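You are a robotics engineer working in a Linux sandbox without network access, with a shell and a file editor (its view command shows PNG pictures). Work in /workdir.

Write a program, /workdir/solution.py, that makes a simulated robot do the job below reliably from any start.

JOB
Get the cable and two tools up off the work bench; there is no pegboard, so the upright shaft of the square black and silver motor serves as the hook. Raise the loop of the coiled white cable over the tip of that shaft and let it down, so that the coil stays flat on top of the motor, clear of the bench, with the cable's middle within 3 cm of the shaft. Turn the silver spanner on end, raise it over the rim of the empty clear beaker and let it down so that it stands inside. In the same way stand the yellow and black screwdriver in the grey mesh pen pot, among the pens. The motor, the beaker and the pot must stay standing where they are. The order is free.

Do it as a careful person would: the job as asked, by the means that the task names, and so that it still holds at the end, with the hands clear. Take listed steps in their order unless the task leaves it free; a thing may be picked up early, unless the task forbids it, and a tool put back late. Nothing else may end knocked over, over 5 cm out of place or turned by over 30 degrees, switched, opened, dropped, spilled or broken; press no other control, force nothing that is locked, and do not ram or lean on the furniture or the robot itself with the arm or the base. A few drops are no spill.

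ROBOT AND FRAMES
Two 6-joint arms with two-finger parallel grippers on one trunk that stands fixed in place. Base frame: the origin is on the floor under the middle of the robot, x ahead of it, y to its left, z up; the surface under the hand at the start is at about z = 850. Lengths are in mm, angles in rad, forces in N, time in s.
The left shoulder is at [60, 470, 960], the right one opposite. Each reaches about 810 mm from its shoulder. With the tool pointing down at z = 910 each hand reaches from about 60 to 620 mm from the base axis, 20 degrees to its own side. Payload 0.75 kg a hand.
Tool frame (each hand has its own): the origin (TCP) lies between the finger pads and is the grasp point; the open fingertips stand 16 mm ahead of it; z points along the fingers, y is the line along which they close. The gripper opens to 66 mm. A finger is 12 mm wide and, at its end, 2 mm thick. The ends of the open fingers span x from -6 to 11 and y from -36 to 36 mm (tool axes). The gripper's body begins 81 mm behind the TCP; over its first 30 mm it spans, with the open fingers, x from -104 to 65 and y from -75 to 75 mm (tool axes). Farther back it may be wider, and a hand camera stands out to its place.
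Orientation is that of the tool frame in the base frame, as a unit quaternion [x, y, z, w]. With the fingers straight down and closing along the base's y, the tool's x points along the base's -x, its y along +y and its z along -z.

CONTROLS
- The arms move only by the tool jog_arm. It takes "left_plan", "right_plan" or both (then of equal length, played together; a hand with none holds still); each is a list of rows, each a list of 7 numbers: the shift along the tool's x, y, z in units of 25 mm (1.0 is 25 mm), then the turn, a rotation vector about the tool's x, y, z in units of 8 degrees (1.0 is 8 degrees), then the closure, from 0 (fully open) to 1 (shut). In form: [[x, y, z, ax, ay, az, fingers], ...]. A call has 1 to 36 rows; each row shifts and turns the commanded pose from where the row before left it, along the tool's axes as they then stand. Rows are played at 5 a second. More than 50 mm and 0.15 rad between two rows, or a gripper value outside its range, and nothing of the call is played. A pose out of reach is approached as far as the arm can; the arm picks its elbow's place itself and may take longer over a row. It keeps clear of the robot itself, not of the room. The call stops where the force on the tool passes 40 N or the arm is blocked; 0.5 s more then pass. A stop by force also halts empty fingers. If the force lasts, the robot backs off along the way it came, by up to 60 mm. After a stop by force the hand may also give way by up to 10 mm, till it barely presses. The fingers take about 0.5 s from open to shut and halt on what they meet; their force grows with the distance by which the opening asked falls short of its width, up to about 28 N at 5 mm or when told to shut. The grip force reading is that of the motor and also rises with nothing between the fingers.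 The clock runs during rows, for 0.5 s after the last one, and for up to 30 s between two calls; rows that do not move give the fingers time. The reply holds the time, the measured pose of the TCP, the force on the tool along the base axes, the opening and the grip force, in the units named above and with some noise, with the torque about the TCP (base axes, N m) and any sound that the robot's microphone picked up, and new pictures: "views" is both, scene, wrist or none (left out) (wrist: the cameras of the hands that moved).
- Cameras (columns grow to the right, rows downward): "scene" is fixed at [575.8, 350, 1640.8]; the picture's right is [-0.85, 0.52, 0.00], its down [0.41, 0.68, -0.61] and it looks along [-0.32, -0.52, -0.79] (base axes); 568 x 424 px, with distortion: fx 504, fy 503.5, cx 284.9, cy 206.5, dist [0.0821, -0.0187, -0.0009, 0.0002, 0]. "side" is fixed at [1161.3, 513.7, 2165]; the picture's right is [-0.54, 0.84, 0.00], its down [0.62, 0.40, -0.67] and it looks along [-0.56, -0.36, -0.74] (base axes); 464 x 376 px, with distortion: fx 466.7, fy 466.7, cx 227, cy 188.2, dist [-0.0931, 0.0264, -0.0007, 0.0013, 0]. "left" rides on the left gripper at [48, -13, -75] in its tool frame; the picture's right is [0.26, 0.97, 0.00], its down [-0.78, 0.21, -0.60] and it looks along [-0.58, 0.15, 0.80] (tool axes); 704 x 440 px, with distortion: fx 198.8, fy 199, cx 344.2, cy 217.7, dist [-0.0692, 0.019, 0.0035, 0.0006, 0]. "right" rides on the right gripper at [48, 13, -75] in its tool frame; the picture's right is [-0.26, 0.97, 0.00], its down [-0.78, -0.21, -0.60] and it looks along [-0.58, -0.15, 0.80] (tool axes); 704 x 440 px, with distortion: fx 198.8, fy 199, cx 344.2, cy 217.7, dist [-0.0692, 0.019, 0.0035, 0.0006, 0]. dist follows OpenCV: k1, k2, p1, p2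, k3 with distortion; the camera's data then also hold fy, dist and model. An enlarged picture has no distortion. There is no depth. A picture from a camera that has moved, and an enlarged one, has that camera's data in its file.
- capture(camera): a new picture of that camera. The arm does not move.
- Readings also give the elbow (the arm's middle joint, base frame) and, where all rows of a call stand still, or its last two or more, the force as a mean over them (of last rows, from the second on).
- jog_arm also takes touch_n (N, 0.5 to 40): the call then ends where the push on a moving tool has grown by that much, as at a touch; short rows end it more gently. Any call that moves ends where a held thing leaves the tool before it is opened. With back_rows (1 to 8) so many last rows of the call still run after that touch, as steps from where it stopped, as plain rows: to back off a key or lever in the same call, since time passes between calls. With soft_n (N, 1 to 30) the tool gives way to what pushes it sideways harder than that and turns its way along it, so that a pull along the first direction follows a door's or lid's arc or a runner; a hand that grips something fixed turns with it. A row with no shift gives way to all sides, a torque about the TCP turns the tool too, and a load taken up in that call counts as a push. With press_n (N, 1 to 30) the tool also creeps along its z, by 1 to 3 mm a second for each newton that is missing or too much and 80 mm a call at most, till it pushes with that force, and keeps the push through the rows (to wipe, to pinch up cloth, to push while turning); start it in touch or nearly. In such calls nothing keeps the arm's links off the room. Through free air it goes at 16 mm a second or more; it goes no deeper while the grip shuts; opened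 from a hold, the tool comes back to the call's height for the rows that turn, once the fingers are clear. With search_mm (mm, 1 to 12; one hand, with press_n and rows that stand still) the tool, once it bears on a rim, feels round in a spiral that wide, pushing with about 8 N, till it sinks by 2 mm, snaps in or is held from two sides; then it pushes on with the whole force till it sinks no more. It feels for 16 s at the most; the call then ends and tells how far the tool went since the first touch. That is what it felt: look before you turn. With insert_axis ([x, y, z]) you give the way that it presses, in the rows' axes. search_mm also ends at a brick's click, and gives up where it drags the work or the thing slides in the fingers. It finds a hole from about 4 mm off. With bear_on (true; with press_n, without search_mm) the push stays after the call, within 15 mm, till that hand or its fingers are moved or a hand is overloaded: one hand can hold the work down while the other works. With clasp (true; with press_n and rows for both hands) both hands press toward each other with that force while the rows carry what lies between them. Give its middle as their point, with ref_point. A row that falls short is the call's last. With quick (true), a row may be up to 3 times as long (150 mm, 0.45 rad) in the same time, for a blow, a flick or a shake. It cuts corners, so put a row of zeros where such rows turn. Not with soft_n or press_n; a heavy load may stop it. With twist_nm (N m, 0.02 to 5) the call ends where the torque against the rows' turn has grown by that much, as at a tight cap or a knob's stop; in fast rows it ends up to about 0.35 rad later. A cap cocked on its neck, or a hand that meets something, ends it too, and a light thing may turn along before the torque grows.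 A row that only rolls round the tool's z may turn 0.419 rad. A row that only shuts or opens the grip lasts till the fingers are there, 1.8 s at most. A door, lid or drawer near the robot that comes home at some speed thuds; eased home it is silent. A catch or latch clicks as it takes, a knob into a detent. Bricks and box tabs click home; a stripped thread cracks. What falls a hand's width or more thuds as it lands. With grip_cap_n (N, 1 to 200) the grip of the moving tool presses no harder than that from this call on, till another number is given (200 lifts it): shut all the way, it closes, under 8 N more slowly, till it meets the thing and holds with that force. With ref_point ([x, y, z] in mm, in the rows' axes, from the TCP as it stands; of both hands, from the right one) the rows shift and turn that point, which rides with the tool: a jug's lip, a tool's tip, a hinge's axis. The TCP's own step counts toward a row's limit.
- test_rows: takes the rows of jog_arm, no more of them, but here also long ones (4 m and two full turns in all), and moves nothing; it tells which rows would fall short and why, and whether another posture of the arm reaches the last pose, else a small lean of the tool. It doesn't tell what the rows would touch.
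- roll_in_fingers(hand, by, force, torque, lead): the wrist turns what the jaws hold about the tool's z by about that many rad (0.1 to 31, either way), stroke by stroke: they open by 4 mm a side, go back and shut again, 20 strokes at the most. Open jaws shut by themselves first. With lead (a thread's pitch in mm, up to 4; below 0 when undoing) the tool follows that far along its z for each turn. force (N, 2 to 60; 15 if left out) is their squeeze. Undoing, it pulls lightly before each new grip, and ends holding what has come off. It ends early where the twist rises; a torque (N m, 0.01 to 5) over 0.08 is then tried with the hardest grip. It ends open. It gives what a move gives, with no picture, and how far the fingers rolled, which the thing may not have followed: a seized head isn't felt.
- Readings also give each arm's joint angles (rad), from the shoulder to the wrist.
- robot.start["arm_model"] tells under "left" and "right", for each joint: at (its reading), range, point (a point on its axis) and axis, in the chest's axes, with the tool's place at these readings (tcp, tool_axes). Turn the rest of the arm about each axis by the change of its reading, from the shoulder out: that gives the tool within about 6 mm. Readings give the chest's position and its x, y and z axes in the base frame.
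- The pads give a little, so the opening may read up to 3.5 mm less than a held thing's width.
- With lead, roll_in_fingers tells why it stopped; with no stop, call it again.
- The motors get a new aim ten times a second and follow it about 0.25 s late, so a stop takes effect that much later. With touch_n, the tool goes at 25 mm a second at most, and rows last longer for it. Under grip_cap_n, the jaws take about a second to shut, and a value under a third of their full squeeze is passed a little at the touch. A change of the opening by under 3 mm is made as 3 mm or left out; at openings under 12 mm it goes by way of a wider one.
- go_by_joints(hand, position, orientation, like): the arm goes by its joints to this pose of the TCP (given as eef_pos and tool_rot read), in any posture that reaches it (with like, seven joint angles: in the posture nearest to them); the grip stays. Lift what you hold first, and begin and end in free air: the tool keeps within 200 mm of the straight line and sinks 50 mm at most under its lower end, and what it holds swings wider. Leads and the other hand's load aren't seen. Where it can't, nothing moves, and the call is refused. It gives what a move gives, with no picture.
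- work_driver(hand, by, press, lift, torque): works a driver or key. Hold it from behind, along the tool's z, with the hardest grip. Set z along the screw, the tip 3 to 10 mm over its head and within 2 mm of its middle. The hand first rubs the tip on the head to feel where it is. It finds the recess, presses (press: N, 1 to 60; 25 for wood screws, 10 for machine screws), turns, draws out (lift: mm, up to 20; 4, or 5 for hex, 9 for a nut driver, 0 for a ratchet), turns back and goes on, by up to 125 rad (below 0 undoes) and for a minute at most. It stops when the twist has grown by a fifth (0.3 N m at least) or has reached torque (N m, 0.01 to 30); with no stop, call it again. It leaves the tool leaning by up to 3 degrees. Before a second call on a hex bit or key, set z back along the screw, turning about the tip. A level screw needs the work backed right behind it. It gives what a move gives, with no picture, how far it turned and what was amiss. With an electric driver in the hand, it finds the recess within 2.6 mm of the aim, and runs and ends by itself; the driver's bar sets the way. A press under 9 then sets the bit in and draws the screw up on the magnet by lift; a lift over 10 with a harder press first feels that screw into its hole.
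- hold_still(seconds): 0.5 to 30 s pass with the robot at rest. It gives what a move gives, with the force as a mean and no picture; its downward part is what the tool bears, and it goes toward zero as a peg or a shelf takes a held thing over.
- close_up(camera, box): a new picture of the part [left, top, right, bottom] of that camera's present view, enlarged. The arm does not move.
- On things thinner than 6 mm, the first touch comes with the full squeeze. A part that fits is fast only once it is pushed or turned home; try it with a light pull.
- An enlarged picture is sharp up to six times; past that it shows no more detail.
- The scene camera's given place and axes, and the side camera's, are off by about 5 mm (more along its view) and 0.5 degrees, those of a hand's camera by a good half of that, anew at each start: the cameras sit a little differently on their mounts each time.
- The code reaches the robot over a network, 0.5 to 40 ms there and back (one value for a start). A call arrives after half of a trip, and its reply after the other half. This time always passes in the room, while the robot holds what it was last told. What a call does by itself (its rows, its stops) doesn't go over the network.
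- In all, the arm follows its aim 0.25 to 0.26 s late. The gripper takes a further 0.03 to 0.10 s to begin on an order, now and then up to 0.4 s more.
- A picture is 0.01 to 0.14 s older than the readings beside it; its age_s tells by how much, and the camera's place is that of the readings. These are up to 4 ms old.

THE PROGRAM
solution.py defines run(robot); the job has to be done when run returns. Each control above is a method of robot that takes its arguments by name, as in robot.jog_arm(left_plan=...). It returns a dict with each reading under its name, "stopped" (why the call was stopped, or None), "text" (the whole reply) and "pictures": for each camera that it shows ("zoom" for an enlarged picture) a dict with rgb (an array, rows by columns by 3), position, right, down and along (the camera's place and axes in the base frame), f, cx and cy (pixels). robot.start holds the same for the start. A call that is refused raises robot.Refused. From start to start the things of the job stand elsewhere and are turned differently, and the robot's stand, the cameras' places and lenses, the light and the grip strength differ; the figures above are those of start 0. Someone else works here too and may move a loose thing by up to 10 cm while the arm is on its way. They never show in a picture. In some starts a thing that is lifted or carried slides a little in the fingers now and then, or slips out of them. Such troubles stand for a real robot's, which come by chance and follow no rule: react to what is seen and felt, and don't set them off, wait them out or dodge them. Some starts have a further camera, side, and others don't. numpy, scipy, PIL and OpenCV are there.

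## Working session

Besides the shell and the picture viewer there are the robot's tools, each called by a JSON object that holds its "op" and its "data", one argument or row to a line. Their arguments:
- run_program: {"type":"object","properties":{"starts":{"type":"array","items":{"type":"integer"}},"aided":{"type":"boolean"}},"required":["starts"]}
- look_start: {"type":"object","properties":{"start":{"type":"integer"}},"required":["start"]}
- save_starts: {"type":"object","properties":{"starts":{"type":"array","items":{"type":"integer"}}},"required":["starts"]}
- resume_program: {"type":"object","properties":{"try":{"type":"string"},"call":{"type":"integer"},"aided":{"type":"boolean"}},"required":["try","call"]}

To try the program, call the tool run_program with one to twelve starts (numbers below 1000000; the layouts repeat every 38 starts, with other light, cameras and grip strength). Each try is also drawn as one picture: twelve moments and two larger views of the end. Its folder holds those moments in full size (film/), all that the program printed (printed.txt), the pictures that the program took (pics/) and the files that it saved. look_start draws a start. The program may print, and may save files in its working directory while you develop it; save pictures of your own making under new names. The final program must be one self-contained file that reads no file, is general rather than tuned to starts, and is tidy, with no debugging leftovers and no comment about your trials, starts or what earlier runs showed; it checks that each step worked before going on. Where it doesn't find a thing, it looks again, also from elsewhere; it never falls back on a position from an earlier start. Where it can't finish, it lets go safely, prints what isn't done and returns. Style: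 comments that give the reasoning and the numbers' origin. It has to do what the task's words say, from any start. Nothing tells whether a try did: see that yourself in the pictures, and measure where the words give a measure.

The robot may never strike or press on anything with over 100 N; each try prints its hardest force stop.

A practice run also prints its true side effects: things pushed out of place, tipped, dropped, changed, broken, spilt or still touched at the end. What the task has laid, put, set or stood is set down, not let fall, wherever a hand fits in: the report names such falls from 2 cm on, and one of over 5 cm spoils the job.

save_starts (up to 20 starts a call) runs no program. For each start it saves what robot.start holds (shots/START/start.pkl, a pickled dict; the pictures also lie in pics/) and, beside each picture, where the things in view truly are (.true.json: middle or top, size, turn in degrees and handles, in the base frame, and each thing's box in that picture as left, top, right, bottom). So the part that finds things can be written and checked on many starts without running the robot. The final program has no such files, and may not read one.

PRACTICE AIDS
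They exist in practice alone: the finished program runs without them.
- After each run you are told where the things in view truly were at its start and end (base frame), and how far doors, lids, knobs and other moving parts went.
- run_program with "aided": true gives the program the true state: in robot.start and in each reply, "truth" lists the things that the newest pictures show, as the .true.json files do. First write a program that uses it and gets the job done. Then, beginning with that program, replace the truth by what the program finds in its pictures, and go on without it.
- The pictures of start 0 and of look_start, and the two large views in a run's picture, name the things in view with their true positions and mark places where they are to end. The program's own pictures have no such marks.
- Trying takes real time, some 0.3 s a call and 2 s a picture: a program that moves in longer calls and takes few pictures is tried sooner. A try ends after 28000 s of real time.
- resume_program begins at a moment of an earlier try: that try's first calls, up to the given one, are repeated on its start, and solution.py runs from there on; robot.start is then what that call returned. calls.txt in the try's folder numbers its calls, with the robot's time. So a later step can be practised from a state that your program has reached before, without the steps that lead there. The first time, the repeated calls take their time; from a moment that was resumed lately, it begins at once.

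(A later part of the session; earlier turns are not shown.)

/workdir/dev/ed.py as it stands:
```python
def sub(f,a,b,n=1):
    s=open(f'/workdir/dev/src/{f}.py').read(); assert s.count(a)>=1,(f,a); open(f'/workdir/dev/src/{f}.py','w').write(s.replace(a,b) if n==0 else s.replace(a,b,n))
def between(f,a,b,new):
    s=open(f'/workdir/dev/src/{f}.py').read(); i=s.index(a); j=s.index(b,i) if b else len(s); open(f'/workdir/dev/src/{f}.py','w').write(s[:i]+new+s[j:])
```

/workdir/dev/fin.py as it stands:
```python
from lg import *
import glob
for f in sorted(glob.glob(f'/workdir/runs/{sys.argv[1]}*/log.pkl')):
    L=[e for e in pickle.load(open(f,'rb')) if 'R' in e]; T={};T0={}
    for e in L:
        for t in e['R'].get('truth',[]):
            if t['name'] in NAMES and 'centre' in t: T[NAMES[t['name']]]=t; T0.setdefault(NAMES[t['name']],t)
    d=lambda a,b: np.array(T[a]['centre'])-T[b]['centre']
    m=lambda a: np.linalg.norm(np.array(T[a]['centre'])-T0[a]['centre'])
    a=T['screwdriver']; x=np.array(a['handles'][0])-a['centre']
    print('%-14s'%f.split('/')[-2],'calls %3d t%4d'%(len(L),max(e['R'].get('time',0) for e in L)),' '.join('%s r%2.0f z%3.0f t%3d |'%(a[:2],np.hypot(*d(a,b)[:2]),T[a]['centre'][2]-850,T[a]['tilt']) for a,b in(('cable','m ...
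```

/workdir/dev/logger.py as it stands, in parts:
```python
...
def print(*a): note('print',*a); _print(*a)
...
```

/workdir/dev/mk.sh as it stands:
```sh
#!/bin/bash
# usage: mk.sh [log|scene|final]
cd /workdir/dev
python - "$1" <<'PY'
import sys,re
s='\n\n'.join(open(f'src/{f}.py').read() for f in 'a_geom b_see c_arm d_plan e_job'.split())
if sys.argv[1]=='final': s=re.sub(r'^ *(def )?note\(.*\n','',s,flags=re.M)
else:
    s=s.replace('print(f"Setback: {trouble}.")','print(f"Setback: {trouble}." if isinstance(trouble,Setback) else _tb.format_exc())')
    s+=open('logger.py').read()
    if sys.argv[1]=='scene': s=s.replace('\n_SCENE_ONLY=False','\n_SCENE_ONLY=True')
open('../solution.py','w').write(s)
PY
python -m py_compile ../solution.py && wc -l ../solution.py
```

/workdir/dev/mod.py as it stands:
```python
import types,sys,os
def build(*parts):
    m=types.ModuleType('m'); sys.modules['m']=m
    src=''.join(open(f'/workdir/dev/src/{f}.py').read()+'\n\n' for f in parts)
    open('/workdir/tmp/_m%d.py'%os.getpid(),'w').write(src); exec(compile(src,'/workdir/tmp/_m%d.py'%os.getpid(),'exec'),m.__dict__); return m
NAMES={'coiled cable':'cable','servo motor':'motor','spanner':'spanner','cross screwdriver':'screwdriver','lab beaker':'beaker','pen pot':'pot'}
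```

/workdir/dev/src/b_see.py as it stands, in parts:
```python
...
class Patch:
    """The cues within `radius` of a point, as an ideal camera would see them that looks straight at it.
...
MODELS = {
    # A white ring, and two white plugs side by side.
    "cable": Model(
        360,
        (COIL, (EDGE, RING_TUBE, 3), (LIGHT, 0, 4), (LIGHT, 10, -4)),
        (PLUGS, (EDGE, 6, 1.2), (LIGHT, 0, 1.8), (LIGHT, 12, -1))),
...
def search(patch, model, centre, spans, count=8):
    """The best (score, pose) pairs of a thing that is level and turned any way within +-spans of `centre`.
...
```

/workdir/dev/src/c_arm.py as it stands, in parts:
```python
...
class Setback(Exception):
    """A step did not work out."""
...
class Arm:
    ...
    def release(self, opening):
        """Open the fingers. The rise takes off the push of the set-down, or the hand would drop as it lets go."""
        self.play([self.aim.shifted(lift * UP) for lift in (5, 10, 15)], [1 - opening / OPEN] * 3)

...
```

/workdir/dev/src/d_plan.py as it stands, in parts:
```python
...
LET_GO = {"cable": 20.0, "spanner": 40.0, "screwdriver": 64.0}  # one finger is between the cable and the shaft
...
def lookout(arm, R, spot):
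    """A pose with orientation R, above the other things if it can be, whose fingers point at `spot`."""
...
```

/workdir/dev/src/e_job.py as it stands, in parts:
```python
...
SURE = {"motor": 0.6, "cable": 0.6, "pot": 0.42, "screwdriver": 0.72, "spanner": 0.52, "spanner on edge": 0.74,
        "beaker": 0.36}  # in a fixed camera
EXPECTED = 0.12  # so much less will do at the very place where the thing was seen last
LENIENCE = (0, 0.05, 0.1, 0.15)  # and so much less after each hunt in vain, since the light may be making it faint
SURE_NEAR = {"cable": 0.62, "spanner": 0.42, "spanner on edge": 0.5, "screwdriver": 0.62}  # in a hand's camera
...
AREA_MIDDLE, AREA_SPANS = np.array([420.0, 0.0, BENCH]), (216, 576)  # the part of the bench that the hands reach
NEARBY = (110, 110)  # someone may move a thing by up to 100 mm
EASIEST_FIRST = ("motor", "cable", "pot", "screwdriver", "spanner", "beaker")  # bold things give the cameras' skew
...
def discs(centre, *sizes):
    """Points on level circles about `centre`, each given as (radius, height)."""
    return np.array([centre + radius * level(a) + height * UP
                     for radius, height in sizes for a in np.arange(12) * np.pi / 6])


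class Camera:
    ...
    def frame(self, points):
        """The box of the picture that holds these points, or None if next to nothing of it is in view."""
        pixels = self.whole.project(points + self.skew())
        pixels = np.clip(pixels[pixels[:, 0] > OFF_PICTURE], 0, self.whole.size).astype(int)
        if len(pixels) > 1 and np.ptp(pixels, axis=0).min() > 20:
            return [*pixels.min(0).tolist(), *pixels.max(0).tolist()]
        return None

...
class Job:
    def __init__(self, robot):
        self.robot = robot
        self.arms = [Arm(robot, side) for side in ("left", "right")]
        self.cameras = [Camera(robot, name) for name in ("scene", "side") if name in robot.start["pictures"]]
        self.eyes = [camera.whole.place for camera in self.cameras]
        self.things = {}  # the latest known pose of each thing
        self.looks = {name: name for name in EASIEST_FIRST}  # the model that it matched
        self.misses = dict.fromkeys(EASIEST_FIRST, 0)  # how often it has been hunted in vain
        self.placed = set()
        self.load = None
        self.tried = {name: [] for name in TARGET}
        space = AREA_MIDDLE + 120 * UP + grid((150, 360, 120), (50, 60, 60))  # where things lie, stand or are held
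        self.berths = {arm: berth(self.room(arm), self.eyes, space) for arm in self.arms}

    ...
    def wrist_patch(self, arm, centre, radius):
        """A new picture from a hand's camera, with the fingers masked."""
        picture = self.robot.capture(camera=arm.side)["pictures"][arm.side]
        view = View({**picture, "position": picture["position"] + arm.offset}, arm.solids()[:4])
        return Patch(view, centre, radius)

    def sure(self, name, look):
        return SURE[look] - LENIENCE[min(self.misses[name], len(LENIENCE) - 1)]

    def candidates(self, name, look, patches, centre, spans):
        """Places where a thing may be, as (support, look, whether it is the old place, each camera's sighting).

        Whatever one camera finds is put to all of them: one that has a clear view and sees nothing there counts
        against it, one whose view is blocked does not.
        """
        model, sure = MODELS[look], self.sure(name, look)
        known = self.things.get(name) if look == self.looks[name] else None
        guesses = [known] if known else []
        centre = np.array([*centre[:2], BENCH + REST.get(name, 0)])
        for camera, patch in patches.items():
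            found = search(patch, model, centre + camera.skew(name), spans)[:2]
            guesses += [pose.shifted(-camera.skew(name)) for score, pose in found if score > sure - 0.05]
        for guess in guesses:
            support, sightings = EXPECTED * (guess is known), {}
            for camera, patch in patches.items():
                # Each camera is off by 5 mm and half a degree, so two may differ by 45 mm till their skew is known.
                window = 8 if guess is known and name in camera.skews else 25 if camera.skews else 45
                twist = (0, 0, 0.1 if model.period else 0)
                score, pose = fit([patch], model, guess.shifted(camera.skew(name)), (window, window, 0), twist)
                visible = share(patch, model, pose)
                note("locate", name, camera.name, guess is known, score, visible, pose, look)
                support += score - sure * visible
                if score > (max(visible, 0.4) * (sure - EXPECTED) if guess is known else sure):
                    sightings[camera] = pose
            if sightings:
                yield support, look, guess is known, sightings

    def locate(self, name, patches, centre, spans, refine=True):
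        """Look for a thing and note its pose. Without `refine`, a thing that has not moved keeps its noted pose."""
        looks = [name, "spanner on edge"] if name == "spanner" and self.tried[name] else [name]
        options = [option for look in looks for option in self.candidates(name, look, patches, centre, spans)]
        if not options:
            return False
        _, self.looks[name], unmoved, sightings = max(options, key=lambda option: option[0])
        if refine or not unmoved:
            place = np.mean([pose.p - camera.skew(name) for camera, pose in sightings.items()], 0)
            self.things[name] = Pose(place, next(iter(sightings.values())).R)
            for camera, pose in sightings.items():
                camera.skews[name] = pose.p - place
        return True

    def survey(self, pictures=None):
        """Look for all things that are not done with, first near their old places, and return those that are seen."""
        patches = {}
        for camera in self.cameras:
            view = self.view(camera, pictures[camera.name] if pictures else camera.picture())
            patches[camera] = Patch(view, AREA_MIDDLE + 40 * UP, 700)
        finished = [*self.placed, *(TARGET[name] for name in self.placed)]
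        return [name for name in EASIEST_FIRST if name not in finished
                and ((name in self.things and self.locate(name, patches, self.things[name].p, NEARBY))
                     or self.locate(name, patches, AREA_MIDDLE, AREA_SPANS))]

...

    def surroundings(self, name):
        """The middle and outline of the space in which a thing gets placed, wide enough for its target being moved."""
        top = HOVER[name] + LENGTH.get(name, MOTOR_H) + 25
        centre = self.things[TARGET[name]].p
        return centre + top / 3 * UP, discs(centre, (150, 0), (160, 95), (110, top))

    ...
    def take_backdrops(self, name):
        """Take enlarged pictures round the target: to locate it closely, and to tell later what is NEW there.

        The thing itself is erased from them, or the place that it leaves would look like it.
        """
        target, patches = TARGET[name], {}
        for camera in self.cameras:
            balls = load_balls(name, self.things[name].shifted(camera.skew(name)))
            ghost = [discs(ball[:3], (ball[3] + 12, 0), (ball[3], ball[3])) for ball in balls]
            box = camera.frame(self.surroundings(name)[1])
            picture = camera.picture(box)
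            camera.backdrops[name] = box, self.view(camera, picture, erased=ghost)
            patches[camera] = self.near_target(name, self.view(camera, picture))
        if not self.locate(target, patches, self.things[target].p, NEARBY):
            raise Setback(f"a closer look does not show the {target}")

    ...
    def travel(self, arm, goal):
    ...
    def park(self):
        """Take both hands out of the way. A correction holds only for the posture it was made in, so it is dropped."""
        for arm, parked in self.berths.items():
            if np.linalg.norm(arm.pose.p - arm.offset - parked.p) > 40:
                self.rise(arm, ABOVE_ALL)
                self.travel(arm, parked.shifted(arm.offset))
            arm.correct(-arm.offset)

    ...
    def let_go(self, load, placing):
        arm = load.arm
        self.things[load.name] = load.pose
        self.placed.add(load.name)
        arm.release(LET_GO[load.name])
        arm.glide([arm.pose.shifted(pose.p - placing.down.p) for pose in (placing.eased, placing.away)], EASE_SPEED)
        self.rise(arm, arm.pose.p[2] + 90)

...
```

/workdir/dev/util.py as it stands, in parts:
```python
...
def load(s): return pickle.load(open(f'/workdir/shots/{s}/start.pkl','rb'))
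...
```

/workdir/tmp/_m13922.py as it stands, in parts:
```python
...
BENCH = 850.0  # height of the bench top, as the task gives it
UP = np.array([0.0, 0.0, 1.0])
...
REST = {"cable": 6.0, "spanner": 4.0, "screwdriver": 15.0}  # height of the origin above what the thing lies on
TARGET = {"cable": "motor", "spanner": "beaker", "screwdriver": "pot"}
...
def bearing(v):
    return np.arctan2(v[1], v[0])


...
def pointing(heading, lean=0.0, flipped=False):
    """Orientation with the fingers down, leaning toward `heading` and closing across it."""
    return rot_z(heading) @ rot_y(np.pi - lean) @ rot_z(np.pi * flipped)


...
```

```bash
cd /workdir/dev; python lg.py 031_start228 0 2000 q l 2>/dev/null | grep -i "beaker\|Setback" | cut -c1-170 | head -40; python - <<'E'
from lg import *
L=pickle.load(open('/workdir/runs/031_start228/log.pkl','rb'))
print(L[0]['R']['pictures']['scene']['position'],[(e['n'],e['name'][:5]) for e in L if e['name'] in('close_up',)][:14])
E
```

```text
     # locate beaker scene True 0.24 1.00 <514 -162 850 az0 el0> beaker  TRUE [ 520 -164  897] 47
     # print Setback: a closer look does not show the beaker. 
     # locate beaker scene True 0.22 1.00 <512 -160 850 az0 el0> beaker  TRUE [ 520 -164  897] 47
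     # locate beaker scene True 0.22 1.00 <512 -160 850 az0 el0> beaker  TRUE [ 520 -164  897] 47
     # locate beaker scene True 0.26 1.00 <511 -158 850 az0 el0> beaker  TRUE [ 520 -164  897] 47
     # locate beaker scene True 0.24 1.00 <511 -157 850 az0 el0> beaker  TRUE [ 520 -164  897] 47
     # print Setback: a closer look does not show the beaker. 
     # locate beaker scene True 0.22 1.00 <512 -159 850 az0 el0> beaker  TRUE [ 520 -164  897] 47
     # locate beaker scene True 0.22 1.00 <512 -159 850 az0 el0> beaker  TRUE [ 520 -164  897] 47
     # locate beaker scene True 0.26 1.00 <511 -157 850 az0 el0> beaker  TRUE [ 520 -164  897] 47
     # locate beaker scene True 0.24 1.00 <511 -158 850 az0 el0> beaker  TRUE [ 520 -164  897] 47
     # print Setback: a closer look does not show the beaker. 
     # locate beaker scene True 0.21 1.00 <512 -160 850 az0 el0> beaker  TRUE [ 520 -164  897] 47
     # locate beaker scene True 0.21 1.00 <512 -160 850 az0 el0> beaker  TRUE [ 520 -164  897] 47
     # locate beaker scene True 0.21 1.00 <512 -160 850 az0 el0> beaker  TRUE [ 520 -164  897] 47
     # locate beaker scene True 0.21 1.00 <512 -160 850 az0 el0> beaker  TRUE [ 520 -164  897] 47
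     # print Setback: the screwdriver is no longer under the hand. 
     # locate beaker scene True 0.22 1.00 <512 -159 850 az0 el0> beaker  TRUE [ 520 -164  897] 47
     # locate beaker scene True 0.22 1.00 <512 -159 850 az0 el0> beaker  TRUE [ 520 -164  897] 47
     # locate beaker scene True 0.22 1.00 <512 -160 850 az0 el0> beaker  TRUE [ 520 -164  897] 47
     # locate beaker scene True 0.22 1.00 <512 -160 850 az0 el0> beaker  TRUE [ 520 -164  897] 47
     # locate beaker scene True 0.21 1.00 <512 -160 850 az0 el0> beaker  TRUE [ 520 -164  897] 47
     # locate beaker scene True 0.21 1.00 <512 -160 850 az0 el0> beaker  TRUE [ 520 -164  897] 47
     # locate beaker scene True 0.27 1.00 <511 -157 850 az0 el0> beaker  TRUE [ 520 -164  897] 47
     # locate beaker scene True 0.24 1.00 <511 -158 850 az0 el0> beaker  TRUE [ 520 -164  897] 47
     # print Setback: a closer look does not show the beaker. 
     # locate beaker scene True 0.22 1.00 <512 -160 850 az0 el0> beaker  TRUE [ 520 -164  897] 47
     # locate beaker scene True 0.22 1.00 <512 -160 850 az0 el0> beaker  TRUE [ 520 -164  897] 47
     # locate beaker scene True 0.26 1.00 <511 -157 850 az0 el0> beaker  TRUE [ 520 -164  897] 47
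     # locate beaker scene True 0.24 1.00 <511 -158 850 az0 el0> beaker  TRUE [ 520 -164  897] 47
     # locate beaker scene True 0.22 1.00 <512 -160 850 az0 el0> beaker  TRUE [ 520 -164  897] 47
     # locate beaker scene True 0.22 1.00 <512 -160 850 az0 el0> beaker  TRUE [ 520 -164  897] 47
     # locate beaker scene True 0.24 1.00 <511 -157 850 az0 el0> beaker  TRUE [ 520 -164  897] 47
     # locate beaker scene True 0.24 1.00 <511 -157 850 az0 el0> beaker  TRUE [ 520 -164  897] 47
     # locate beaker scene True 0.23 1.00 <511 -157 850 az0 el0> beaker  TRUE [ 520 -164  897] 47
     # locate beaker scene True 0.24 1.00 <511 -157 850 az0 el0> beaker  TRUE [ 520 -164  897] 47
     # locate beaker scene True 0.25 1.00 <512 -157 850 az0 el0> beaker  TRUE [ 520 -164  897] 47
     # locate beaker scene True 0.24 1.00 <512 -157 850 az0 el0> beaker  TRUE [ 520 -164  897] 47
     # locate beaker scene True 0.24 1.00 <511 -157 850 az0 el0> beaker  TRUE [ 520 -164  897] 47
     # locate beaker scene True 0.23 1.00 <512 -157 850 az0 el0> beaker  TRUE [ 520 -164  897] 47
[  397.4 -1034.7  1603.7] [(4, 'close'), (22, 'close'), (25, 'close'), (27, 'close'), (32, 'close'), (37, 'close'), (39, 'close'), (40, 'close'), (41, 'close'), (59, 'close'), (60, 'close'), (62, 'close'), (63, 'close'), (64, 'close')]
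```

```bash
cd /workdir/dev; python - <<'E'
from ed import *
sub('e_job','''            raise Setback(f"a closer look does not show the {target}")''','''            self.misses[target] += 1
            raise Setback(f"a closer look does not show the {target}")''')
sub('e_job','''# and so much less after each hunt in vain, since the light may be making it faint''','''# and so much less after each look in vain, since the light may be making it faint''')
sub('e_job','''# how often it has been hunted in vain''','''# how often it has been looked for in vain''')
E
./mk.sh scene
```

```text
1740 ../solution.py
```

{"op": "run_program", "data": {
  "starts": [218,225,228,271,272,23],
  "aided": true
}}

```text
start 218: the program ran to its end; ended at 318 s after 177 calls; force stops 0; side effects: none; picture: runs/032_start218/film.png
truly, at the start (base frame, mm): coiled cable middle [252.0, -6.0, 857.0], turned -90.0 degrees; servo motor middle [500.0, -141.0, 897.0], turned 152.0 degrees; spanner middle [249.0, -312.0, 854.0], turned 85.0 degrees; beaker top [407.0, -244.0, 854.0], turned 100.0 degrees; cross screwdriver middle [325.0, 178.0, 865.0], turned -17.0 degrees; pen pot top [355.0, -65.0, 854.0], turned 11.0 degrees; ballpoint pen middle [364.0, -39.0, 924.0], turned 11.0 degrees; lab beaker middle [407.0, -246.0, 897.0], turned 100.0 degrees; ballpoint pen middle [327.0, -71.0, 924.0], turned 11.0 degrees; ballpoint pen middle [374.0, -86.0, 924.0], turned 12.0 degrees; turntable switch middle [522.0, -230.0, 905.0], turned to -25.0 degrees (shut -25.0, open 25.0); pen pot middle [355.0, -65.0, 899.0], turned 11.0 degrees; speed dial middle [528.0, -380.0, 910.0], turned to -50.0 degrees (shut -50.0, open 50.0); wooden ball middle [487.0,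 99.0, 879.0], turned -90.0 degrees; blue ball middle [487.0, 175.0, 882.0], turned -90.0 degrees; turntable platter middle [675.0, -318.0, 906.0], turned to 0.0 degrees (shut 0.0, open 360.0)
truly, at the end (base frame, mm): coiled cable middle [485.0, -148.0, 927.0], turned -103.0 degrees; servo motor middle [500.0, -141.0, 897.0], turned 152.0 degrees; spanner middle [396.0, -228.0, 930.0], turned 120.0 degrees; beaker top [407.0, -244.0, 854.0], turned 100.0 degrees; cross screwdriver middle [352.0, -50.0, 943.0], turned -24.0 degrees; pen pot top [365.0, -63.0, 854.0], turned 8.0 degrees; hex key middle [295.0, -500.0, 853.0], turned -90.0 degrees; touch meter switch middle [533.0, -522.0, 910.0], turned to 25.0 degrees (shut -25.0, open 25.0); speed dial middle [528.0, -380.0, 910.0], turned to -50.0 degrees (shut -50.0, open 50.0); lab beaker middle [407.0, -246.0, 897.0], turned 100.0 degrees; jar lid middle [290.0, 630.0, 949.0], turned -90.0 degrees; red ball middle [487.0, 251.0, 884.0], turned -90.0 degrees; blue ball middle [487.0, 175.0, 882.0], turned -90.0 degrees; bead jar middle [290.0, 630.0, 901.0], turned -90.0 degrees; turntable switch middle [522.0, -230.0, 905.0], turned to -25.0 degrees (shut -25.0, open 25.0); bench scale tare button middle [514.0, 395.0, 869.0], slid to -0.0 (shut 0.0, open 2.0)
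truly, parts that move: turntable switch turns from -25 (shut) to 25 (open) degrees: -25 at the start, -25 to -25 on the way, -25 at the end; speed dial turns from -50 (shut) to 50 (open) degrees: -50 at the start, -50 to -50 on the way, -50 at the end; turntable platter turns from 0 (shut) to 360 (open) degrees: 0 at the start, 0 to 0 on the way, 0 at the end; reset button slides from 0 (shut) to 4 (open) mm: -0 at the start, -0 to -0 on the way, -0 at the end; bench scale tare button slides from 0 (shut) to 2 (open) mm: -0 at the start, -0 to -0 on the way, -0 at the end; grey bench drawer slides from 0 (shut) to 330 (open) mm: 0 at the start, 0 to 0 on the way, 0 at the end; roll timer switch turns from -25 (shut) to 25 (open) degrees: -25 at the start, -25 to -25 on the way, -25 at the end; touch meter switch turns from -25 (shut) to 25 (open) degrees: 25 at the start, 25 to 25 on the way, 25 at the end
Setback: the cable is no longer under the hand.
Setback: the right arm was stopped in row 6 (right hand): the held thing left the tool; the commanded pose is now the measured one.
The cable is in its place at the motor.
The spanner is in its place at the beaker.
The screwdriver is in its place at the pot.

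start 225: the program ran to its end; ended at 404 s after 232 calls; force stops 0; side effects: none; picture: runs/032_start225/film.png
truly, at the start (base frame, mm): coiled cable middle [303.0, -69.0, 857.0], turned -90.0 degrees; servo motor middle [471.0, -84.0, 897.0], turned 146.0 degrees; spanner middle [305.0, -264.0, 854.0], turned 88.0 degrees; beaker top [411.0, -189.0, 854.0], turned -144.0 degrees; cross screwdriver middle [354.0, 205.0, 865.0], turned 23.0 degrees; pen pot top [346.0, 49.0, 854.0], turned 100.0 degrees; ballpoint pen middle [320.0, 59.0, 924.0], turned 99.0 degrees; ballpoint pen middle [367.0, 67.0, 924.0], turned 100.0 degrees; ballpoint pen middle [351.0, 21.0, 924.0], turned 100.0 degrees; pen pot middle [346.0, 49.0, 899.0], turned 100.0 degrees; lab beaker middle [412.0, -188.0, 897.0], turned -144.0 degrees; wooden ball middle [519.0, 99.0, 879.0], turned -90.0 degrees; blue ball middle [519.0, 175.0, 882.0], turned -90.0 degrees; red ball middle [519.0, 251.0, 884.0], turned -90.0 degrees; ball tray middle [557.0, 175.0, 863.0], turned -90.0 degrees; turntable switch middle [572.0, -230.0, 905.0], turned to -25.0 degrees (shut -25.0, open 25.0)
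truly, at the end (base frame, mm): coiled cable middle [473.0, -93.0, 927.0], turned -51.0 degrees; servo motor middle [471.0, -84.0, 897.0], turned 146.0 degrees; spanner middle [399.0, -175.0, 929.0], turned -46.0 degrees; beaker top [410.0, -189.0, 854.0], turned -145.0 degrees; cross screwdriver middle [338.0, 39.0, 943.0], turned 74.0 degrees; pen pot top [348.0, 53.0, 854.0], turned 100.0 degrees; hex key middle [327.0, -500.0, 853.0], turned -90.0 degrees; ballpoint pen middle [322.0, 63.0, 924.0], turned 99.0 degrees; ballpoint pen middle [370.0, 70.0, 924.0], turned 100.0 degrees; ballpoint pen middle [353.0, 26.0, 924.0], turned 100.0 degrees; pen pot middle [348.0, 53.0, 899.0], turned 100.0 degrees; touch meter switch middle [583.0, -522.0, 910.0], turned to 25.0 degrees (shut -25.0, open 25.0); speed dial middle [578.0, -380.0, 910.0], turned to -50.0 degrees (shut -50.0, open 50.0); lab beaker middle [412.0, -188.0, 897.0], turned -145.0 degrees; jar lid middle [340.0, 630.0, 949.0], turned -90.0 degrees; red ball middle [519.0, 251.0, 884.0], turned -90.0 degrees
truly, parts that move: turntable switch turns from -25 (shut) to 25 (open) degrees: -25 at the start, -25 to -25 on the way, -25 at the end; touch meter switch turns from -25 (shut) to 25 (open) degrees: 25 at the start, 25 to 25 on the way, 25 at the end; reset button slides from 0 (shut) to 4 (open) mm: -0 at the start, -0 to -0 on the way, -0 at the end; roll timer switch turns from -25 (shut) to 25 (open) degrees: -25 at the start, -25 to -25 on the way, -25 at the end; grey bench drawer slides from 0 (shut) to 330 (open) mm: 0 at the start, 0 to 0 on the way, 0 at the end; speed dial turns from -50 (shut) to 50 (open) degrees: -50 at the start, -50 to -50 on the way, -50 at the end; zero button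 slides from 0 (shut) to 4 (open) mm: -0 at the start, -0 to -0 on the way, -0 at the end; bench scale tare button slides from 0 (shut) to 2 (open) mm: -0 at the start, -0 to -0 on the way, -0 at the end
Setback: the fingers did not close well on the spanner.
Setback: the fingers met something above the spanner.
Setback: no hand can take it from where it lies.
Setback: no hand can take it from where it lies.
Setback: no hand can take it from where it lies.
Setback: no hand can take it from where it lies.
Setback: no hand can take it from where it lies.
Setback: no hand can take it from where it lies.
The cable is in its place at the motor.
Not done: the spanner is not in its place at the beaker.
The screwdriver is in its place at the pot.

start 228: the program ran to its end; ended at 277 s after 187 calls; force stops 0; side effects: none; picture: runs/032_start228/film.png
truly, at the start (base frame, mm): coiled cable middle [397.0, -96.0, 857.0], turned -90.0 degrees; servo motor middle [537.0, -62.0, 897.0], turned 23.0 degrees; spanner middle [282.0, -282.0, 854.0], turned -150.0 degrees; cross screwdriver middle [297.0, 136.0, 865.0], turned 135.0 degrees; pen pot top [440.0, 101.0, 854.0], turned -90.0 degrees; ballpoint pen middle [416.0, 87.0, 924.0], turned -90.0 degrees; ballpoint pen middle [440.0, 129.0, 924.0], turned -90.0 degrees; ballpoint pen middle [464.0, 87.0, 924.0], turned -90.0 degrees; pen pot middle [440.0, 101.0, 899.0], turned -90.0 degrees; turntable switch middle [522.0, -230.0, 905.0], turned to -25.0 degrees (shut -25.0, open 25.0); lab beaker middle [520.0, -164.0, 897.0], turned 47.0 degrees; wooden ball middle [552.0, 130.0, 879.0], turned -90.0 degrees; blue ball middle [552.0, 206.0, 882.0], turned -90.0 degrees; speed dial middle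 [528.0, -380.0, 910.0], turned to -50.0 degrees (shut -50.0, open 50.0); reset button middle [630.0, -115.0, 899.0], slid to -0.0 (shut 0.0, open 4.0); roll timer switch middle [623.0, -45.0, 900.0], turned to -25.0 degrees (shut -25.0, open 25.0)
truly, at the end (base frame, mm): coiled cable middle [526.0, -62.0, 927.0], turned -146.0 degrees; servo motor middle [536.0, -63.0, 897.0], turned 24.0 degrees; spanner middle [540.0, -162.0, 929.0], turned 180.0 degrees; beaker top [521.0, -160.0, 854.0], turned 49.0 degrees; cross screwdriver middle [449.0, 89.0, 944.0], turned 131.0 degrees; pen pot top [440.0, 101.0, 854.0], turned -90.0 degrees; hex key middle [360.0, -469.0, 853.0], turned -90.0 degrees; ballpoint pen middle [418.0, 84.0, 924.0], turned -90.0 degrees; ballpoint pen middle [460.0, 116.0, 922.0], turned -86.0 degrees; jar lid middle [290.0, 630.0, 949.0], turned -90.0 degrees; ballpoint pen middle [466.0, 100.0, 923.0], turned -62.0 degrees; pen pot middle [440.0, 101.0, 899.0], turned -90.0 degrees; turntable switch middle [522.0, -230.0, 905.0], turned to -25.0 degrees (shut -25.0, open 25.0); speed dial middle [528.0, -380.0, 910.0], turned to -50.0 degrees (shut -50.0, open 50.0); bead jar middle [290.0, 630.0, 901.0], turned -90.0 degrees; lab beaker middle [520.0, -161.0, 897.0], turned 49.0 degrees
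truly, parts that move: turntable switch turns from -25 (shut) to 25 (open) degrees: -25 at the start, -25 to -25 on the way, -25 at the end; speed dial turns from -50 (shut) to 50 (open) degrees: -50 at the start, -50 to -50 on the way, -50 at the end; reset button slides from 0 (shut) to 4 (open) mm: -0 at the start, -0 to -0 on the way, -0 at the end; roll timer switch turns from -25 (shut) to 25 (open) degrees: -25 at the start, -25 to -25 on the way, -25 at the end; bench scale tare button slides from 0 (shut) to 2 (open) mm: -0 at the start, -0 to -0 on the way, -0 at the end; turntable platter turns from 0 (shut) to 360 (open) degrees: 0 at the start, 0 to 0 on the way, 0 at the end; touch meter switch turns from -25 (shut) to 25 (open) degrees: 25 at the start, 25 to 25 on the way, 25 at the end; grey bench drawer slides from 0 (shut) to 330 (open) mm: 0 at the start, 0 to 0 on the way, 0 at the end
Setback: a closer look does not show the beaker.
Setback: no hand can take it from where it lies.
Setback: no hand can take it from where it lies.
Setback: no hand can take it from where it lies.
Setback: no hand can take it from where it lies.
Setback: no hand can take it from where it lies.
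Setback: no hand can take it from where it lies.
Setback: no hand can take it from where it lies.
The cable is in its place at the motor.
Not done: the spanner is not in its place at the beaker.
The screwdriver is in its place at the pot.

start 271: the program ran to its end; ended at 292 s after 164 calls; force stops 1, the hardest at 44 N; side effects: none; picture: runs/032_start271/film.png
truly, at the start (base frame, mm): coiled cable middle [337.0, 4.0, 857.0], turned -90.0 degrees; servo motor middle [355.0, -112.0, 897.0], turned 1.0 degrees; spanner middle [275.0, -165.0, 854.0], turned -104.0 degrees; beaker top [406.0, -212.0, 854.0], turned -106.0 degrees; cross screwdriver middle [257.0, 230.0, 865.0], turned -92.0 degrees; pen pot top [353.0, 186.0, 854.0], turned 0.0 degrees; ballpoint pen middle [325.0, 186.0, 924.0], turned 0.0 degrees; ballpoint pen middle [367.0, 162.0, 924.0], turned 0.0 degrees; ballpoint pen middle [367.0, 210.0, 924.0], turned -1.0 degrees; lab beaker middle [406.0, -210.0, 897.0], turned -106.0 degrees; pen pot middle [353.0, 186.0, 899.0], turned 0.0 degrees; turntable switch middle [522.0, -180.0, 905.0], turned to -25.0 degrees (shut -25.0, open 25.0); wooden ball middle [502.0, 149.0, 879.0], turned -90.0 degrees; speed dial middle [528.0, -330.0, 910.0], turned to -50.0 degrees (shut -50.0, open 50.0); blue ball middle [502.0, 225.0, 882.0], turned -90.0 degrees; red ball middle [502.0, 301.0, 884.0], turned -90.0 degrees
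truly, at the end (base frame, mm): coiled cable middle [366.0, -106.0, 927.0], turned 47.0 degrees; servo motor middle [355.0, -112.0, 897.0], turned 1.0 degrees; spanner middle [402.0, -193.0, 929.0], turned 103.0 degrees; beaker top [406.0, -212.0, 854.0], turned -106.0 degrees; cross screwdriver middle [363.0, 178.0, 944.0], turned 117.0 degrees; pen pot top [355.0, 191.0, 854.0], turned -1.0 degrees; ballpoint pen middle [327.0, 190.0, 924.0], turned -1.0 degrees; hex key middle [310.0, -450.0, 853.0], turned -90.0 degrees; ballpoint pen middle [348.0, 208.0, 916.0], turned 18.0 degrees; ballpoint pen middle [352.0, 182.0, 915.0], turned -43.0 degrees; pen pot middle [355.0, 191.0, 899.0], turned -1.0 degrees; touch meter switch middle [533.0, -472.0, 910.0], turned to 25.0 degrees (shut -25.0, open 25.0); zero button middle [529.0, -565.0, 909.0], slid to -0.0 (shut 0.0, open 4.0); speed dial middle [528.0, -330.0, 910.0], turned to -50.0 degrees (shut -50.0, open 50.0); lab beaker middle [407.0, -210.0, 897.0], turned -106.0 degrees; red ball middle [502.0, 301.0, 884.0], turned -90.0 degrees
truly, parts that move: turntable switch turns from -25 (shut) to 25 (open) degrees: -25 at the start, -25 to -25 on the way, -25 at the end; speed dial turns from -50 (shut) to 50 (open) degrees: -50 at the start, -50 to -50 on the way, -50 at the end; reset button slides from 0 (shut) to 4 (open) mm: -0 at the start, -0 to -0 on the way, -0 at the end; roll timer switch turns from -25 (shut) to 25 (open) degrees: -25 at the start, -25 to -25 on the way, -25 at the end; grey bench drawer slides from 0 (shut) to 330 (open) mm: 0 at the start, 0 to 0 on the way, 0 at the end; turntable platter turns from 0 (shut) to 360 (open) degrees: 0 at the start, 0 to 0 on the way, 0 at the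 end; bench scale tare button slides from 0 (shut) to 2 (open) mm: -0 at the start, -0 to -0 on the way, -0 at the end; touch meter switch turns from -25 (shut) to 25 (open) degrees: 25 at the start, 25 to 25 on the way, 25 at the end
Setback: no hand can take it from where it lies.
Setback: no hand can take it from where it lies.
Setback: no hand can take it from where it lies.
Setback: no hand can take it from where it lies.
Setback: no hand can take it from where it lies.
Setback: no hand can take it from where it lies.
Setback: no hand can take it from where it lies.
Setback: no hand can take it from where it lies.
The cable is in its place at the motor.
Not done: the spanner is not in its place at the beaker.
The screwdriver is in its place at the pot.

start 272: the program ran to its end; ended at 315 s after 174 calls; force stops 1, the hardest at 40 N; side effects: none; picture: runs/032_start272/film.png
truly, at the start (base frame, mm): coiled cable middle [252.0, -47.0, 857.0], turned -90.0 degrees; servo motor middle [425.0, -121.0, 897.0], turned -48.0 degrees; spanner middle [276.0, -224.0, 854.0], turned 84.0 degrees; beaker top [402.0, -278.0, 854.0], turned -3.0 degrees; cross screwdriver middle [305.0, 217.0, 865.0], turned 110.0 degrees; pen pot top [346.0, 45.0, 854.0], turned 92.0 degrees; ballpoint pen middle [322.0, 59.0, 924.0], turned 91.0 degrees; ballpoint pen middle [347.0, 17.0, 924.0], turned 92.0 degrees; ballpoint pen middle [370.0, 60.0, 924.0], turned 92.0 degrees; pen pot middle [346.0, 45.0, 899.0], turned 92.0 degrees; lab beaker middle [400.0, -278.0, 897.0], turned -3.0 degrees; wooden ball middle [470.0, 99.0, 879.0], turned -90.0 degrees; turntable switch middle [522.0, -230.0, 905.0], turned to -25.0 degrees (shut -25.0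, open 25.0); blue ball middle [470.0, 175.0, 882.0], turned -90.0 degrees; speed dial middle [528.0, -380.0, 910.0], turned to -50.0 degrees (shut -50.0, open 50.0); red ball middle [470.0, 251.0, 884.0], turned -90.0 degrees
truly, at the end (base frame, mm): coiled cable middle [414.0, -114.0, 927.0], turned 165.0 degrees; servo motor middle [424.0, -121.0, 897.0], turned -47.0 degrees; spanner middle [406.0, -260.0, 929.0], turned -101.0 degrees; beaker top [402.0, -278.0, 854.0], turned -3.0 degrees; cross screwdriver middle [331.0, 37.0, 943.0], turned 17.0 degrees; pen pot top [348.0, 44.0, 854.0], turned 91.0 degrees; hex key middle [278.0, -500.0, 853.0], turned -90.0 degrees; lab beaker middle [400.0, -278.0, 897.0], turned -3.0 degrees; touch meter switch middle [533.0, -522.0, 910.0], turned to 25.0 degrees (shut -25.0, open 25.0); speed dial middle [528.0, -380.0, 910.0], turned to -50.0 degrees (shut -50.0, open 50.0); ballpoint pen middle [324.0, 58.0, 924.0], turned 91.0 degrees; ballpoint pen middle [371.0, 59.0, 924.0], turned 92.0 degrees; red ball middle [470.0, 251.0, 884.0], turned -90.0 degrees; ballpoint pen middle [348.0, 16.0, 924.0], turned 91.0 degrees; pen pot middle [348.0, 44.0, 899.0], turned 91.0 degrees; jar lid middle [290.0, 630.0, 949.0], turned -90.0 degrees
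truly, parts that move: turntable switch turns from -25 (shut) to 25 (open) degrees: -25 at the start, -25 to -25 on the way, -25 at the end; speed dial turns from -50 (shut) to 50 (open) degrees: -50 at the start, -50 to -50 on the way, -50 at the end; touch meter switch turns from -25 (shut) to 25 (open) degrees: 25 at the start, 25 to 25 on the way, 25 at the end; grey bench drawer slides from 0 (shut) to 330 (open) mm: 0 at the start, 0 to 0 on the way, 0 at the end; roll timer switch turns from -25 (shut) to 25 (open) degrees: -25 at the start, -25 to -25 on the way, -25 at the end; reset button slides from 0 (shut) to 4 (open) mm: -0 at the start, -0 to -0 on the way, -0 at the end; bench scale tare button slides from 0 (shut) to 2 (open) mm: -0 at the start, -0 to -0 on the way, -0 at the end; zero button slides from 0 (shut) to 4 (open) mm: -0 at the start, -0 to -0 on the way, -0 at the end
Setback: the beaker is nowhere to be seen.
Setback: the spanner is not between the fingers.
The cable is in its place at the motor.
The spanner is in its place at the beaker.
The screwdriver is in its place at the pot.

start 23: the program ran to its end; ended at 231 s after 123 calls; force stops 0; side effects: none; picture: runs/032_start23/film.png
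truly, at the start (base frame, mm): coiled cable middle [319.0, 0.0, 857.0], turned -90.0 degrees; servo motor middle [416.0, -72.0, 897.0], turned 43.0 degrees; spanner middle [274.0, -292.0, 854.0], turned 111.0 degrees; beaker top [383.0, -344.0, 854.0], turned 93.0 degrees; cross screwdriver middle [308.0, 333.0, 865.0], turned -107.0 degrees; pen pot top [426.0, 207.0, 854.0], turned 121.0 degrees; ballpoint pen middle [398.0, 207.0, 924.0], turned 120.0 degrees; ballpoint pen middle [440.0, 183.0, 924.0], turned 121.0 degrees; ballpoint pen middle [440.0, 232.0, 924.0], turned 121.0 degrees; pen pot middle [426.0, 207.0, 899.0], turned 121.0 degrees; lab beaker middle [383.0, -346.0, 897.0], turned 93.0 degrees; turntable switch middle [522.0, -230.0, 905.0], turned to -25.0 degrees (shut -25.0, open 25.0); wooden ball middle [552.0, 145.0, 879.0], turned -90.0 degrees; blue ball middle [552.0, 221.0, 882.0], turned -90.0 degrees; red ball middle [552.0, 297.0, 884.0], turned -90.0 degrees; ball tray middle [590.0, 221.0, 863.0], turned -90.0 degrees
truly, at the end (base frame, mm): coiled cable middle [417.0, -81.0, 927.0], turned -76.0 degrees; servo motor middle [416.0, -72.0, 897.0], turned 43.0 degrees; spanner middle [388.0, -364.0, 929.0], turned -78.0 degrees; beaker top [383.0, -344.0, 854.0], turned 93.0 degrees; cross screwdriver middle [413.0, 215.0, 941.0], turned -17.0 degrees; pen pot top [431.0, 205.0, 854.0], turned 121.0 degrees; ballpoint pen middle [409.0, 202.0, 921.0], turned 156.0 degrees; lab beaker middle [383.0, -346.0, 897.0], turned 93.0 degrees; ballpoint pen middle [444.0, 230.0, 924.0], turned 121.0 degrees; ballpoint pen middle [443.0, 180.0, 924.0], turned 121.0 degrees; pen pot middle [431.0, 205.0, 899.0], turned 121.0 degrees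; hex key middle [360.0, -454.0, 853.0], turned -90.0 degrees; jar lid middle [290.0, 630.0, 949.0], turned -90.0 degrees; turntable switch middle [522.0, -230.0, 905.0], turned to -25.0 degrees (shut -25.0, open 25.0); bead jar middle [290.0, 630.0, 901.0], turned -90.0 degrees; speed dial middle [528.0, -380.0, 910.0], turned to -50.0 degrees (shut -50.0, open 50.0)
truly, parts that move: turntable switch turns from -25 (shut) to 25 (open) degrees: -25 at the start, -25 to -25 on the way, -25 at the end; speed dial turns from -50 (shut) to 50 (open) degrees: -50 at the start, -50 to -50 on the way, -50 at the end; reset button slides from 0 (shut) to 4 (open) mm: -0 at the start, -0 to -0 on the way, -0 at the end; roll timer switch turns from -25 (shut) to 25 (open) degrees: -25 at the start, -25 to -25 on the way, -25 at the end; grey bench drawer slides from 0 (shut) to 330 (open) mm: 0 at the start, 0 to 0 on the way, 0 at the end; touch meter switch turns from -25 (shut) to 25 (open) degrees: 25 at the start, 25 to 25 on the way, 25 at the end; zero button slides from 0 (shut) to 4 (open) mm: -0 at the start, -0 to -0 on the way, -0 at the end; turntable platter turns from 0 (shut) to 360 (open) degrees: 0 at the start, 0 to 0 on the way, 0 at the end
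The cable is in its place at the motor.
The spanner is in its place at the beaker.
The screwdriver is in its place at the pot.
```

```bash
cd /workdir/dev; python fin.py 032; for s in 225 228 271; do echo == $s; python lg.py 032_start$s 0 2000 q l 2>/dev/null | awk '/lowered spanner/{f=1} f' | grep -i "spanner\|Setback" | cut -c1-190 | head -16; done
```

```text
032_start218   calls 178 t 315 ca r17 z 77 t  0 | sp r21 z 80 t 58 | sc r18 z 93 t 82 | lean 31 foot -5.0 moved 0 0 10
032_start225   calls 233 t 393 ca r 9 z 77 t  0 | sp r18 z 79 t 57 | sc r17 z 93 t 75 | lean 33 foot -5.0 moved 0 0 4
032_start228   calls 188 t 265 ca r10 z 77 t  0 | sp r20 z 79 t 58 | sc r15 z 94 t 55 | lean 35 foot 1.0 moved 1 3 0
032_start23    calls 124 t 230 ca r 9 z 77 t  0 | sp r19 z 79 t 58 | sc r21 z 91 t109 | lean 27 foot -10.0 moved 0 0 5
032_start271   calls 165 t 282 ca r13 z 77 t  0 | sp r18 z 79 t 57 | sc r15 z 94 t 59 | lean 34 foot -2.0 moved 0 1 5
032_start272   calls 175 t 314 ca r12 z 77 t  0 | sp r19 z 79 t 58 | sc r18 z 93 t 89 | lean 29 foot -4.0 moved 1 0 2
== 225
     # lowered spanner -4.79 <406 -178 993 az-63 el-65> <405 -177 988 az-61 el-65>  TRUE [ 390 -188  939] -41
     # sight spanner 0.30 0.58 1 <397 -181 939 az124 el75> <404 -179 934 az150 el74> <412 -189 850 az0 el0> [P] True <397 -182 993 az-61 el-65>  TRUE [ 390 -188  939] -41
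     # in place spanner 0  TRUE [ 399 -175  929] -46
     # locate spanner scene False 0.77 1.00 <619 364 854 az176 el0> spanner on edge  TRUE [ 399 -175  929] -46
     # locate spanner scene False 0.77 1.00 <612 365 854 az174 el0> spanner on edge  TRUE [ 399 -175  929] -46
     # locate spanner scene True 0.74 1.00 <618 365 854 az177 el0> spanner on edge  TRUE [ 399 -175  929] -46
     # locate spanner scene False 0.74 1.00 <612 365 854 az174 el0> spanner on edge  TRUE [ 399 -175  929] -46
     # locate spanner scene False 0.74 1.00 <612 365 854 az174 el0> spanner on edge  TRUE [ 399 -175  929] -46
     # lookout spanner True <618 365 854 az177 el0> [[0.64 <652 357 854 az4 el0>] [0.64 <621 354 854 az3 el0>] [0.59 <602 352 854 az3 el0>]] P <589 367 1019 az176 el-9>  TRUE [ 399 -175  929
     # hover spanner 0.52 0.75 <618 365 854 az4 el0> <639 370 854 az4 el0> P <663 368 918 az-175 el-19> 0.49  TRUE [ 399 -175  929] -46
     # down spanner 13.07 <662 369 867 az-175 el-19> <660 369 880 az-175 el-20>  TRUE [ 399 -175  929] -46
     # hover spanner 0.32 0.68 <618 365 854 az4 el0> <615 365 854 az5 el0> P <660 369 867 az-175 el-20> 0.32  TRUE [ 399 -175  929] -46
     # shut spanner 0.00 <663 373 870 az-175 el-21>  TRUE [ 399 -175  929] -46
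     # print Setback: the fingers did not close well on the spanner. 
     # locate spanner scene True 0.72 1.00 <617 366 854 az5 el0> spanner on edge  TRUE [ 399 -175  929] -46
     # locate spanner scene False 0.77 1.00 <619 365 854 az176 el0> spanner on edge  TRUE [ 399 -175  929] -46
== 228
     # lowered spanner 3.39 <533 -157 982 az170 el-76> <535 -153 985 az165 el-77>  TRUE [ 541 -145  938] 179
     # sight spanner 0.52 0.75 1 <531 -151 939 az-4 el76> <534 -150 943 az-20 el73> <514 -161 850 az0 el0> [P] True <536 -148 982 az165 el-77>  TRUE [ 541 -145  938] 179
     # in place spanner 0  TRUE [ 540 -162  929] 180
     # locate spanner scene False 0.72 1.00 <498 232 854 az89 el0> spanner on edge  TRUE [ 540 -162  929] 180
     # locate spanner scene False 0.72 1.00 <428 182 854 az88 el0> spanner on edge  TRUE [ 540 -162  929] 180
     # locate spanner scene False 0.80 1.00 <500 173 854 az90 el0> spanner on edge  TRUE [ 540 -162  929] 180
     # locate spanner scene False 0.79 1.00 <500 174 854 az90 el0> spanner on edge  TRUE [ 540 -162  929] 180
     # print Setback: a closer look does not show the beaker. 
     # locate spanner scene True 0.69 1.00 <500 172 854 az90 el0> spanner on edge  TRUE [ 540 -162  929] 180
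     # locate spanner scene False 0.72 1.00 <498 232 854 az89 el0> spanner on edge  TRUE [ 540 -162  929] 180
     # locate spanner scene False 0.72 1.00 <498 232 854 az89 el0> spanner on edge  TRUE [ 540 -162  929] 180
     # print Setback: no hand can take it from where it lies. 
     # locate spanner scene True 0.69 1.00 <500 172 854 az90 el0> spanner on edge  TRUE [ 540 -162  929] 180
     # locate spanner scene False 0.72 1.00 <498 232 854 az89 el0> spanner on edge  TRUE [ 540 -162  929] 180
     # locate spanner scene False 0.72 1.00 <498 232 854 az89 el0> spanner on edge  TRUE [ 540 -162  929] 180
     # locate spanner scene True 0.69 1.00 <500 172 854 az90 el0> spanner on edge  TRUE [ 540 -162  929] 180
== 271
     # lowered spanner 10.93 <394 -193 981 az-69 el-58> <396 -190 992 az-68 el-60>  TRUE [ 414 -195  939] 120
     # sight spanner 0.59 0.77 1 <415 -190 939 az-57 el-76> <415 -192 934 az-88 el-74> <404 -210 850 az0 el0> [P] True <411 -185 981 az-68 el-60>  TRUE [ 414 -195  939] 120
     # in place spanner 0.65  TRUE [ 402 -193  929] 103
     # locate spanner scene False 0.78 1.00 <566 411 854 az175 el0> spanner on edge  TRUE [ 402 -193  929] 103
     # locate spanner scene False 0.78 1.00 <567 411 854 az175 el0> spanner on edge  TRUE [ 402 -193  929] 103
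     # locate spanner scene True 0.78 1.00 <566 411 854 az175 el0> spanner on edge  TRUE [ 402 -193  929] 103
     # locate spanner scene False 0.78 1.00 <566 411 854 az175 el0> spanner on edge  TRUE [ 402 -193  929] 103
     # locate spanner scene False 0.78 1.00 <566 411 854 az175 el0> spanner on edge  TRUE [ 402 -193  929] 103
     # print Setback: no hand can take it from where it lies. 
     # locate spanner scene True 0.78 1.00 <566 411 854 az175 el0> spanner on edge  TRUE [ 402 -193  929] 103
     # locate spanner scene False 0.78 1.00 <566 411 854 az175 el0> spanner on edge  TRUE [ 402 -193  929] 103
     # locate spanner scene False 0.78 1.00 <566 411 854 az175 el0> spanner on edge  TRUE [ 402 -193  929] 103
     # print Setback: no hand can take it from where it lies. 
     # locate spanner scene True 0.78 1.00 <566 411 854 az175 el0> spanner on edge  TRUE [ 402 -193  929] 103
     # locate spanner scene False 0.78 1.00 <566 411 854 az175 el0> spanner on edge  TRUE [ 402 -193  929] 103
     # locate spanner scene False 0.78 1.00 <566 411 854 az175 el0> spanner on edge  TRUE [ 402 -193  929] 103
```

```bash
cd /workdir/dev; python - <<'E'
from ed import *
sub('e_job','''        self.placed = set()
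        self.load = None
''','''        self.placed = {}  # the things that were let go at their targets, with how well each last showed in its place
        self.load = None
        self.fell = None  # where the spanner was last lost or put back
''')
sub('e_job','''    def sure(self, name, look):
        return SURE[look] - LENIENCE[min(self.misses[name], len(LENIENCE) - 1)]
''','''    def sure(self, name, usual):
        return usual - LENIENCE[min(self.misses[name], len(LENIENCE) - 1)]
''')
sub('e_job','''MODELS[look], self.sure(name, look)''','''MODELS[look], self.sure(name, SURE[look])''')
sub('e_job','''        looks = [name, "spanner on edge"] if name == "spanner" and self.tried[name] else [name]
        options = [option for look in looks for option in self.candidates(name, look, patches, centre, spans)]
''','''        options = list(self.candidates(name, name, patches, centre, spans))
        if name == "spanner" and self.fell is not None:  # only there, for many a straight edge looks like it on edge
            options += self.candidates(name, "spanner on edge", patches, self.fell, NEARBY)
''')
between('e_job','''    def survey(self''','''    def surroundings(''','''    def survey(self, names=None, pictures=None):
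        """Look for these things, first near their old places, and return those that are seen.

        Unless they are named, it is all that are not done with.
        """
        patches = {}
        for camera in self.cameras:
            view = self.view(camera, pictures[camera.name] if pictures else camera.picture())
            patches[camera] = Patch(view, AREA_MIDDLE + 40 * UP, 700)
        finished = [*self.placed, *(TARGET[name] for name in self.placed)]
        return [name for name in names or [name for name in EASIEST_FIRST if name not in finished]
                if (name in self.things and self.locate(name, patches, self.things[name].p, NEARBY))
                or self.locate(name, patches, AREA_MIDDLE, AREA_SPANS)]

    def hunt(self, name):
        """Look again for a thing that the survey missed: in enlarged pictures, then with each hand's camera."""
        spans = (216, 216)  # a third of the area, and some overlap
        for y in (0, -350, 350):
            spot = AREA_MIDDLE + (0, y, 0)
            patches = {}
            for camera in self.cameras:
                picture = camera.picture(camera.frame(discs(spot, (300, 0))))
                patches[camera] = Patch(self.view(camera, picture), spot, 400)
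            if self.locate(name, patches, spot, spans):
                return True
        for arm, y in itertools.product(self.arms, (60, 330)):
            spot = np.array([400, np.sign(arm.shoulder[1]) * y, BENCH + REST.get(name, 0)])
            self.travel(arm, lookout(arm, pointing(bearing(spot - arm.shoulder), 0.5), spot))
            seen = self.survey([name])  # the parked arm may have hidden it
            found = [] if seen else search(self.wrist_patch(arm, spot, 400), MODELS[name], spot, spans)
            self.park()
            if found and found[0][0] > self.sure(name, SURE[name]):
                self.looks[name], self.things[name] = name, found[0][1]
                return True
            if seen:
                return True
        return False

''')
sub('e_job','''        self.things[load.name] = load.pose
        self.placed.add(load.name)
        arm.release(LET_GO[load.name])
''','''        self.things[load.name], self.placed[load.name] = load.pose, 0
        # From here on only a plain sight of it on the bench may undo this, not a faint likeness.
        self.misses[load.name], self.fell = 0, None if load.name == "spanner" else self.fell
        arm.release(LET_GO[load.name])
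        self.load = None
''')
E
grep -n "self.placed\|self.fell\|survey(" src/e_job.py
```

```text
87:        self.placed = {}  # the things that were let go at their targets, with how well each last showed in its place
89:        self.fell = None  # where the spanner was last lost or put back
141:        if name == "spanner" and self.fell is not None:  # only there, for many a straight edge looks like it on edge
142:            options += self.candidates(name, "spanner on edge", patches, self.fell, NEARBY)
153:    def survey(self, names=None, pictures=None):
162:        finished = [*self.placed, *(TARGET[name] for name in self.placed)]
181:            seen = self.survey([name])  # the parked arm may have hidden it
227:        stood = [TARGET[name] for name in self.placed if name in LENGTH]
282:        confirmed = name in self.survey()
443:        self.things[load.name], self.placed[load.name] = load.pose, 0
445:        self.misses[load.name], self.fell = 0, None if load.name == "spanner" else self.fell
457:                self.placed.add(name)
494:        for name in sorted(self.placed):
498:                self.placed.remove(name)
500:                if score > LIKELY_PLACED and name not in self.survey():
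501:                    self.placed.add(name)
505:        seen = self.survey()
514:        self.survey(self.robot.start["pictures"])
525:                left = [name for name in ORDER if name not in self.placed and attempts[name] < ATTEMPTS]
534:            if name in self.placed:
```

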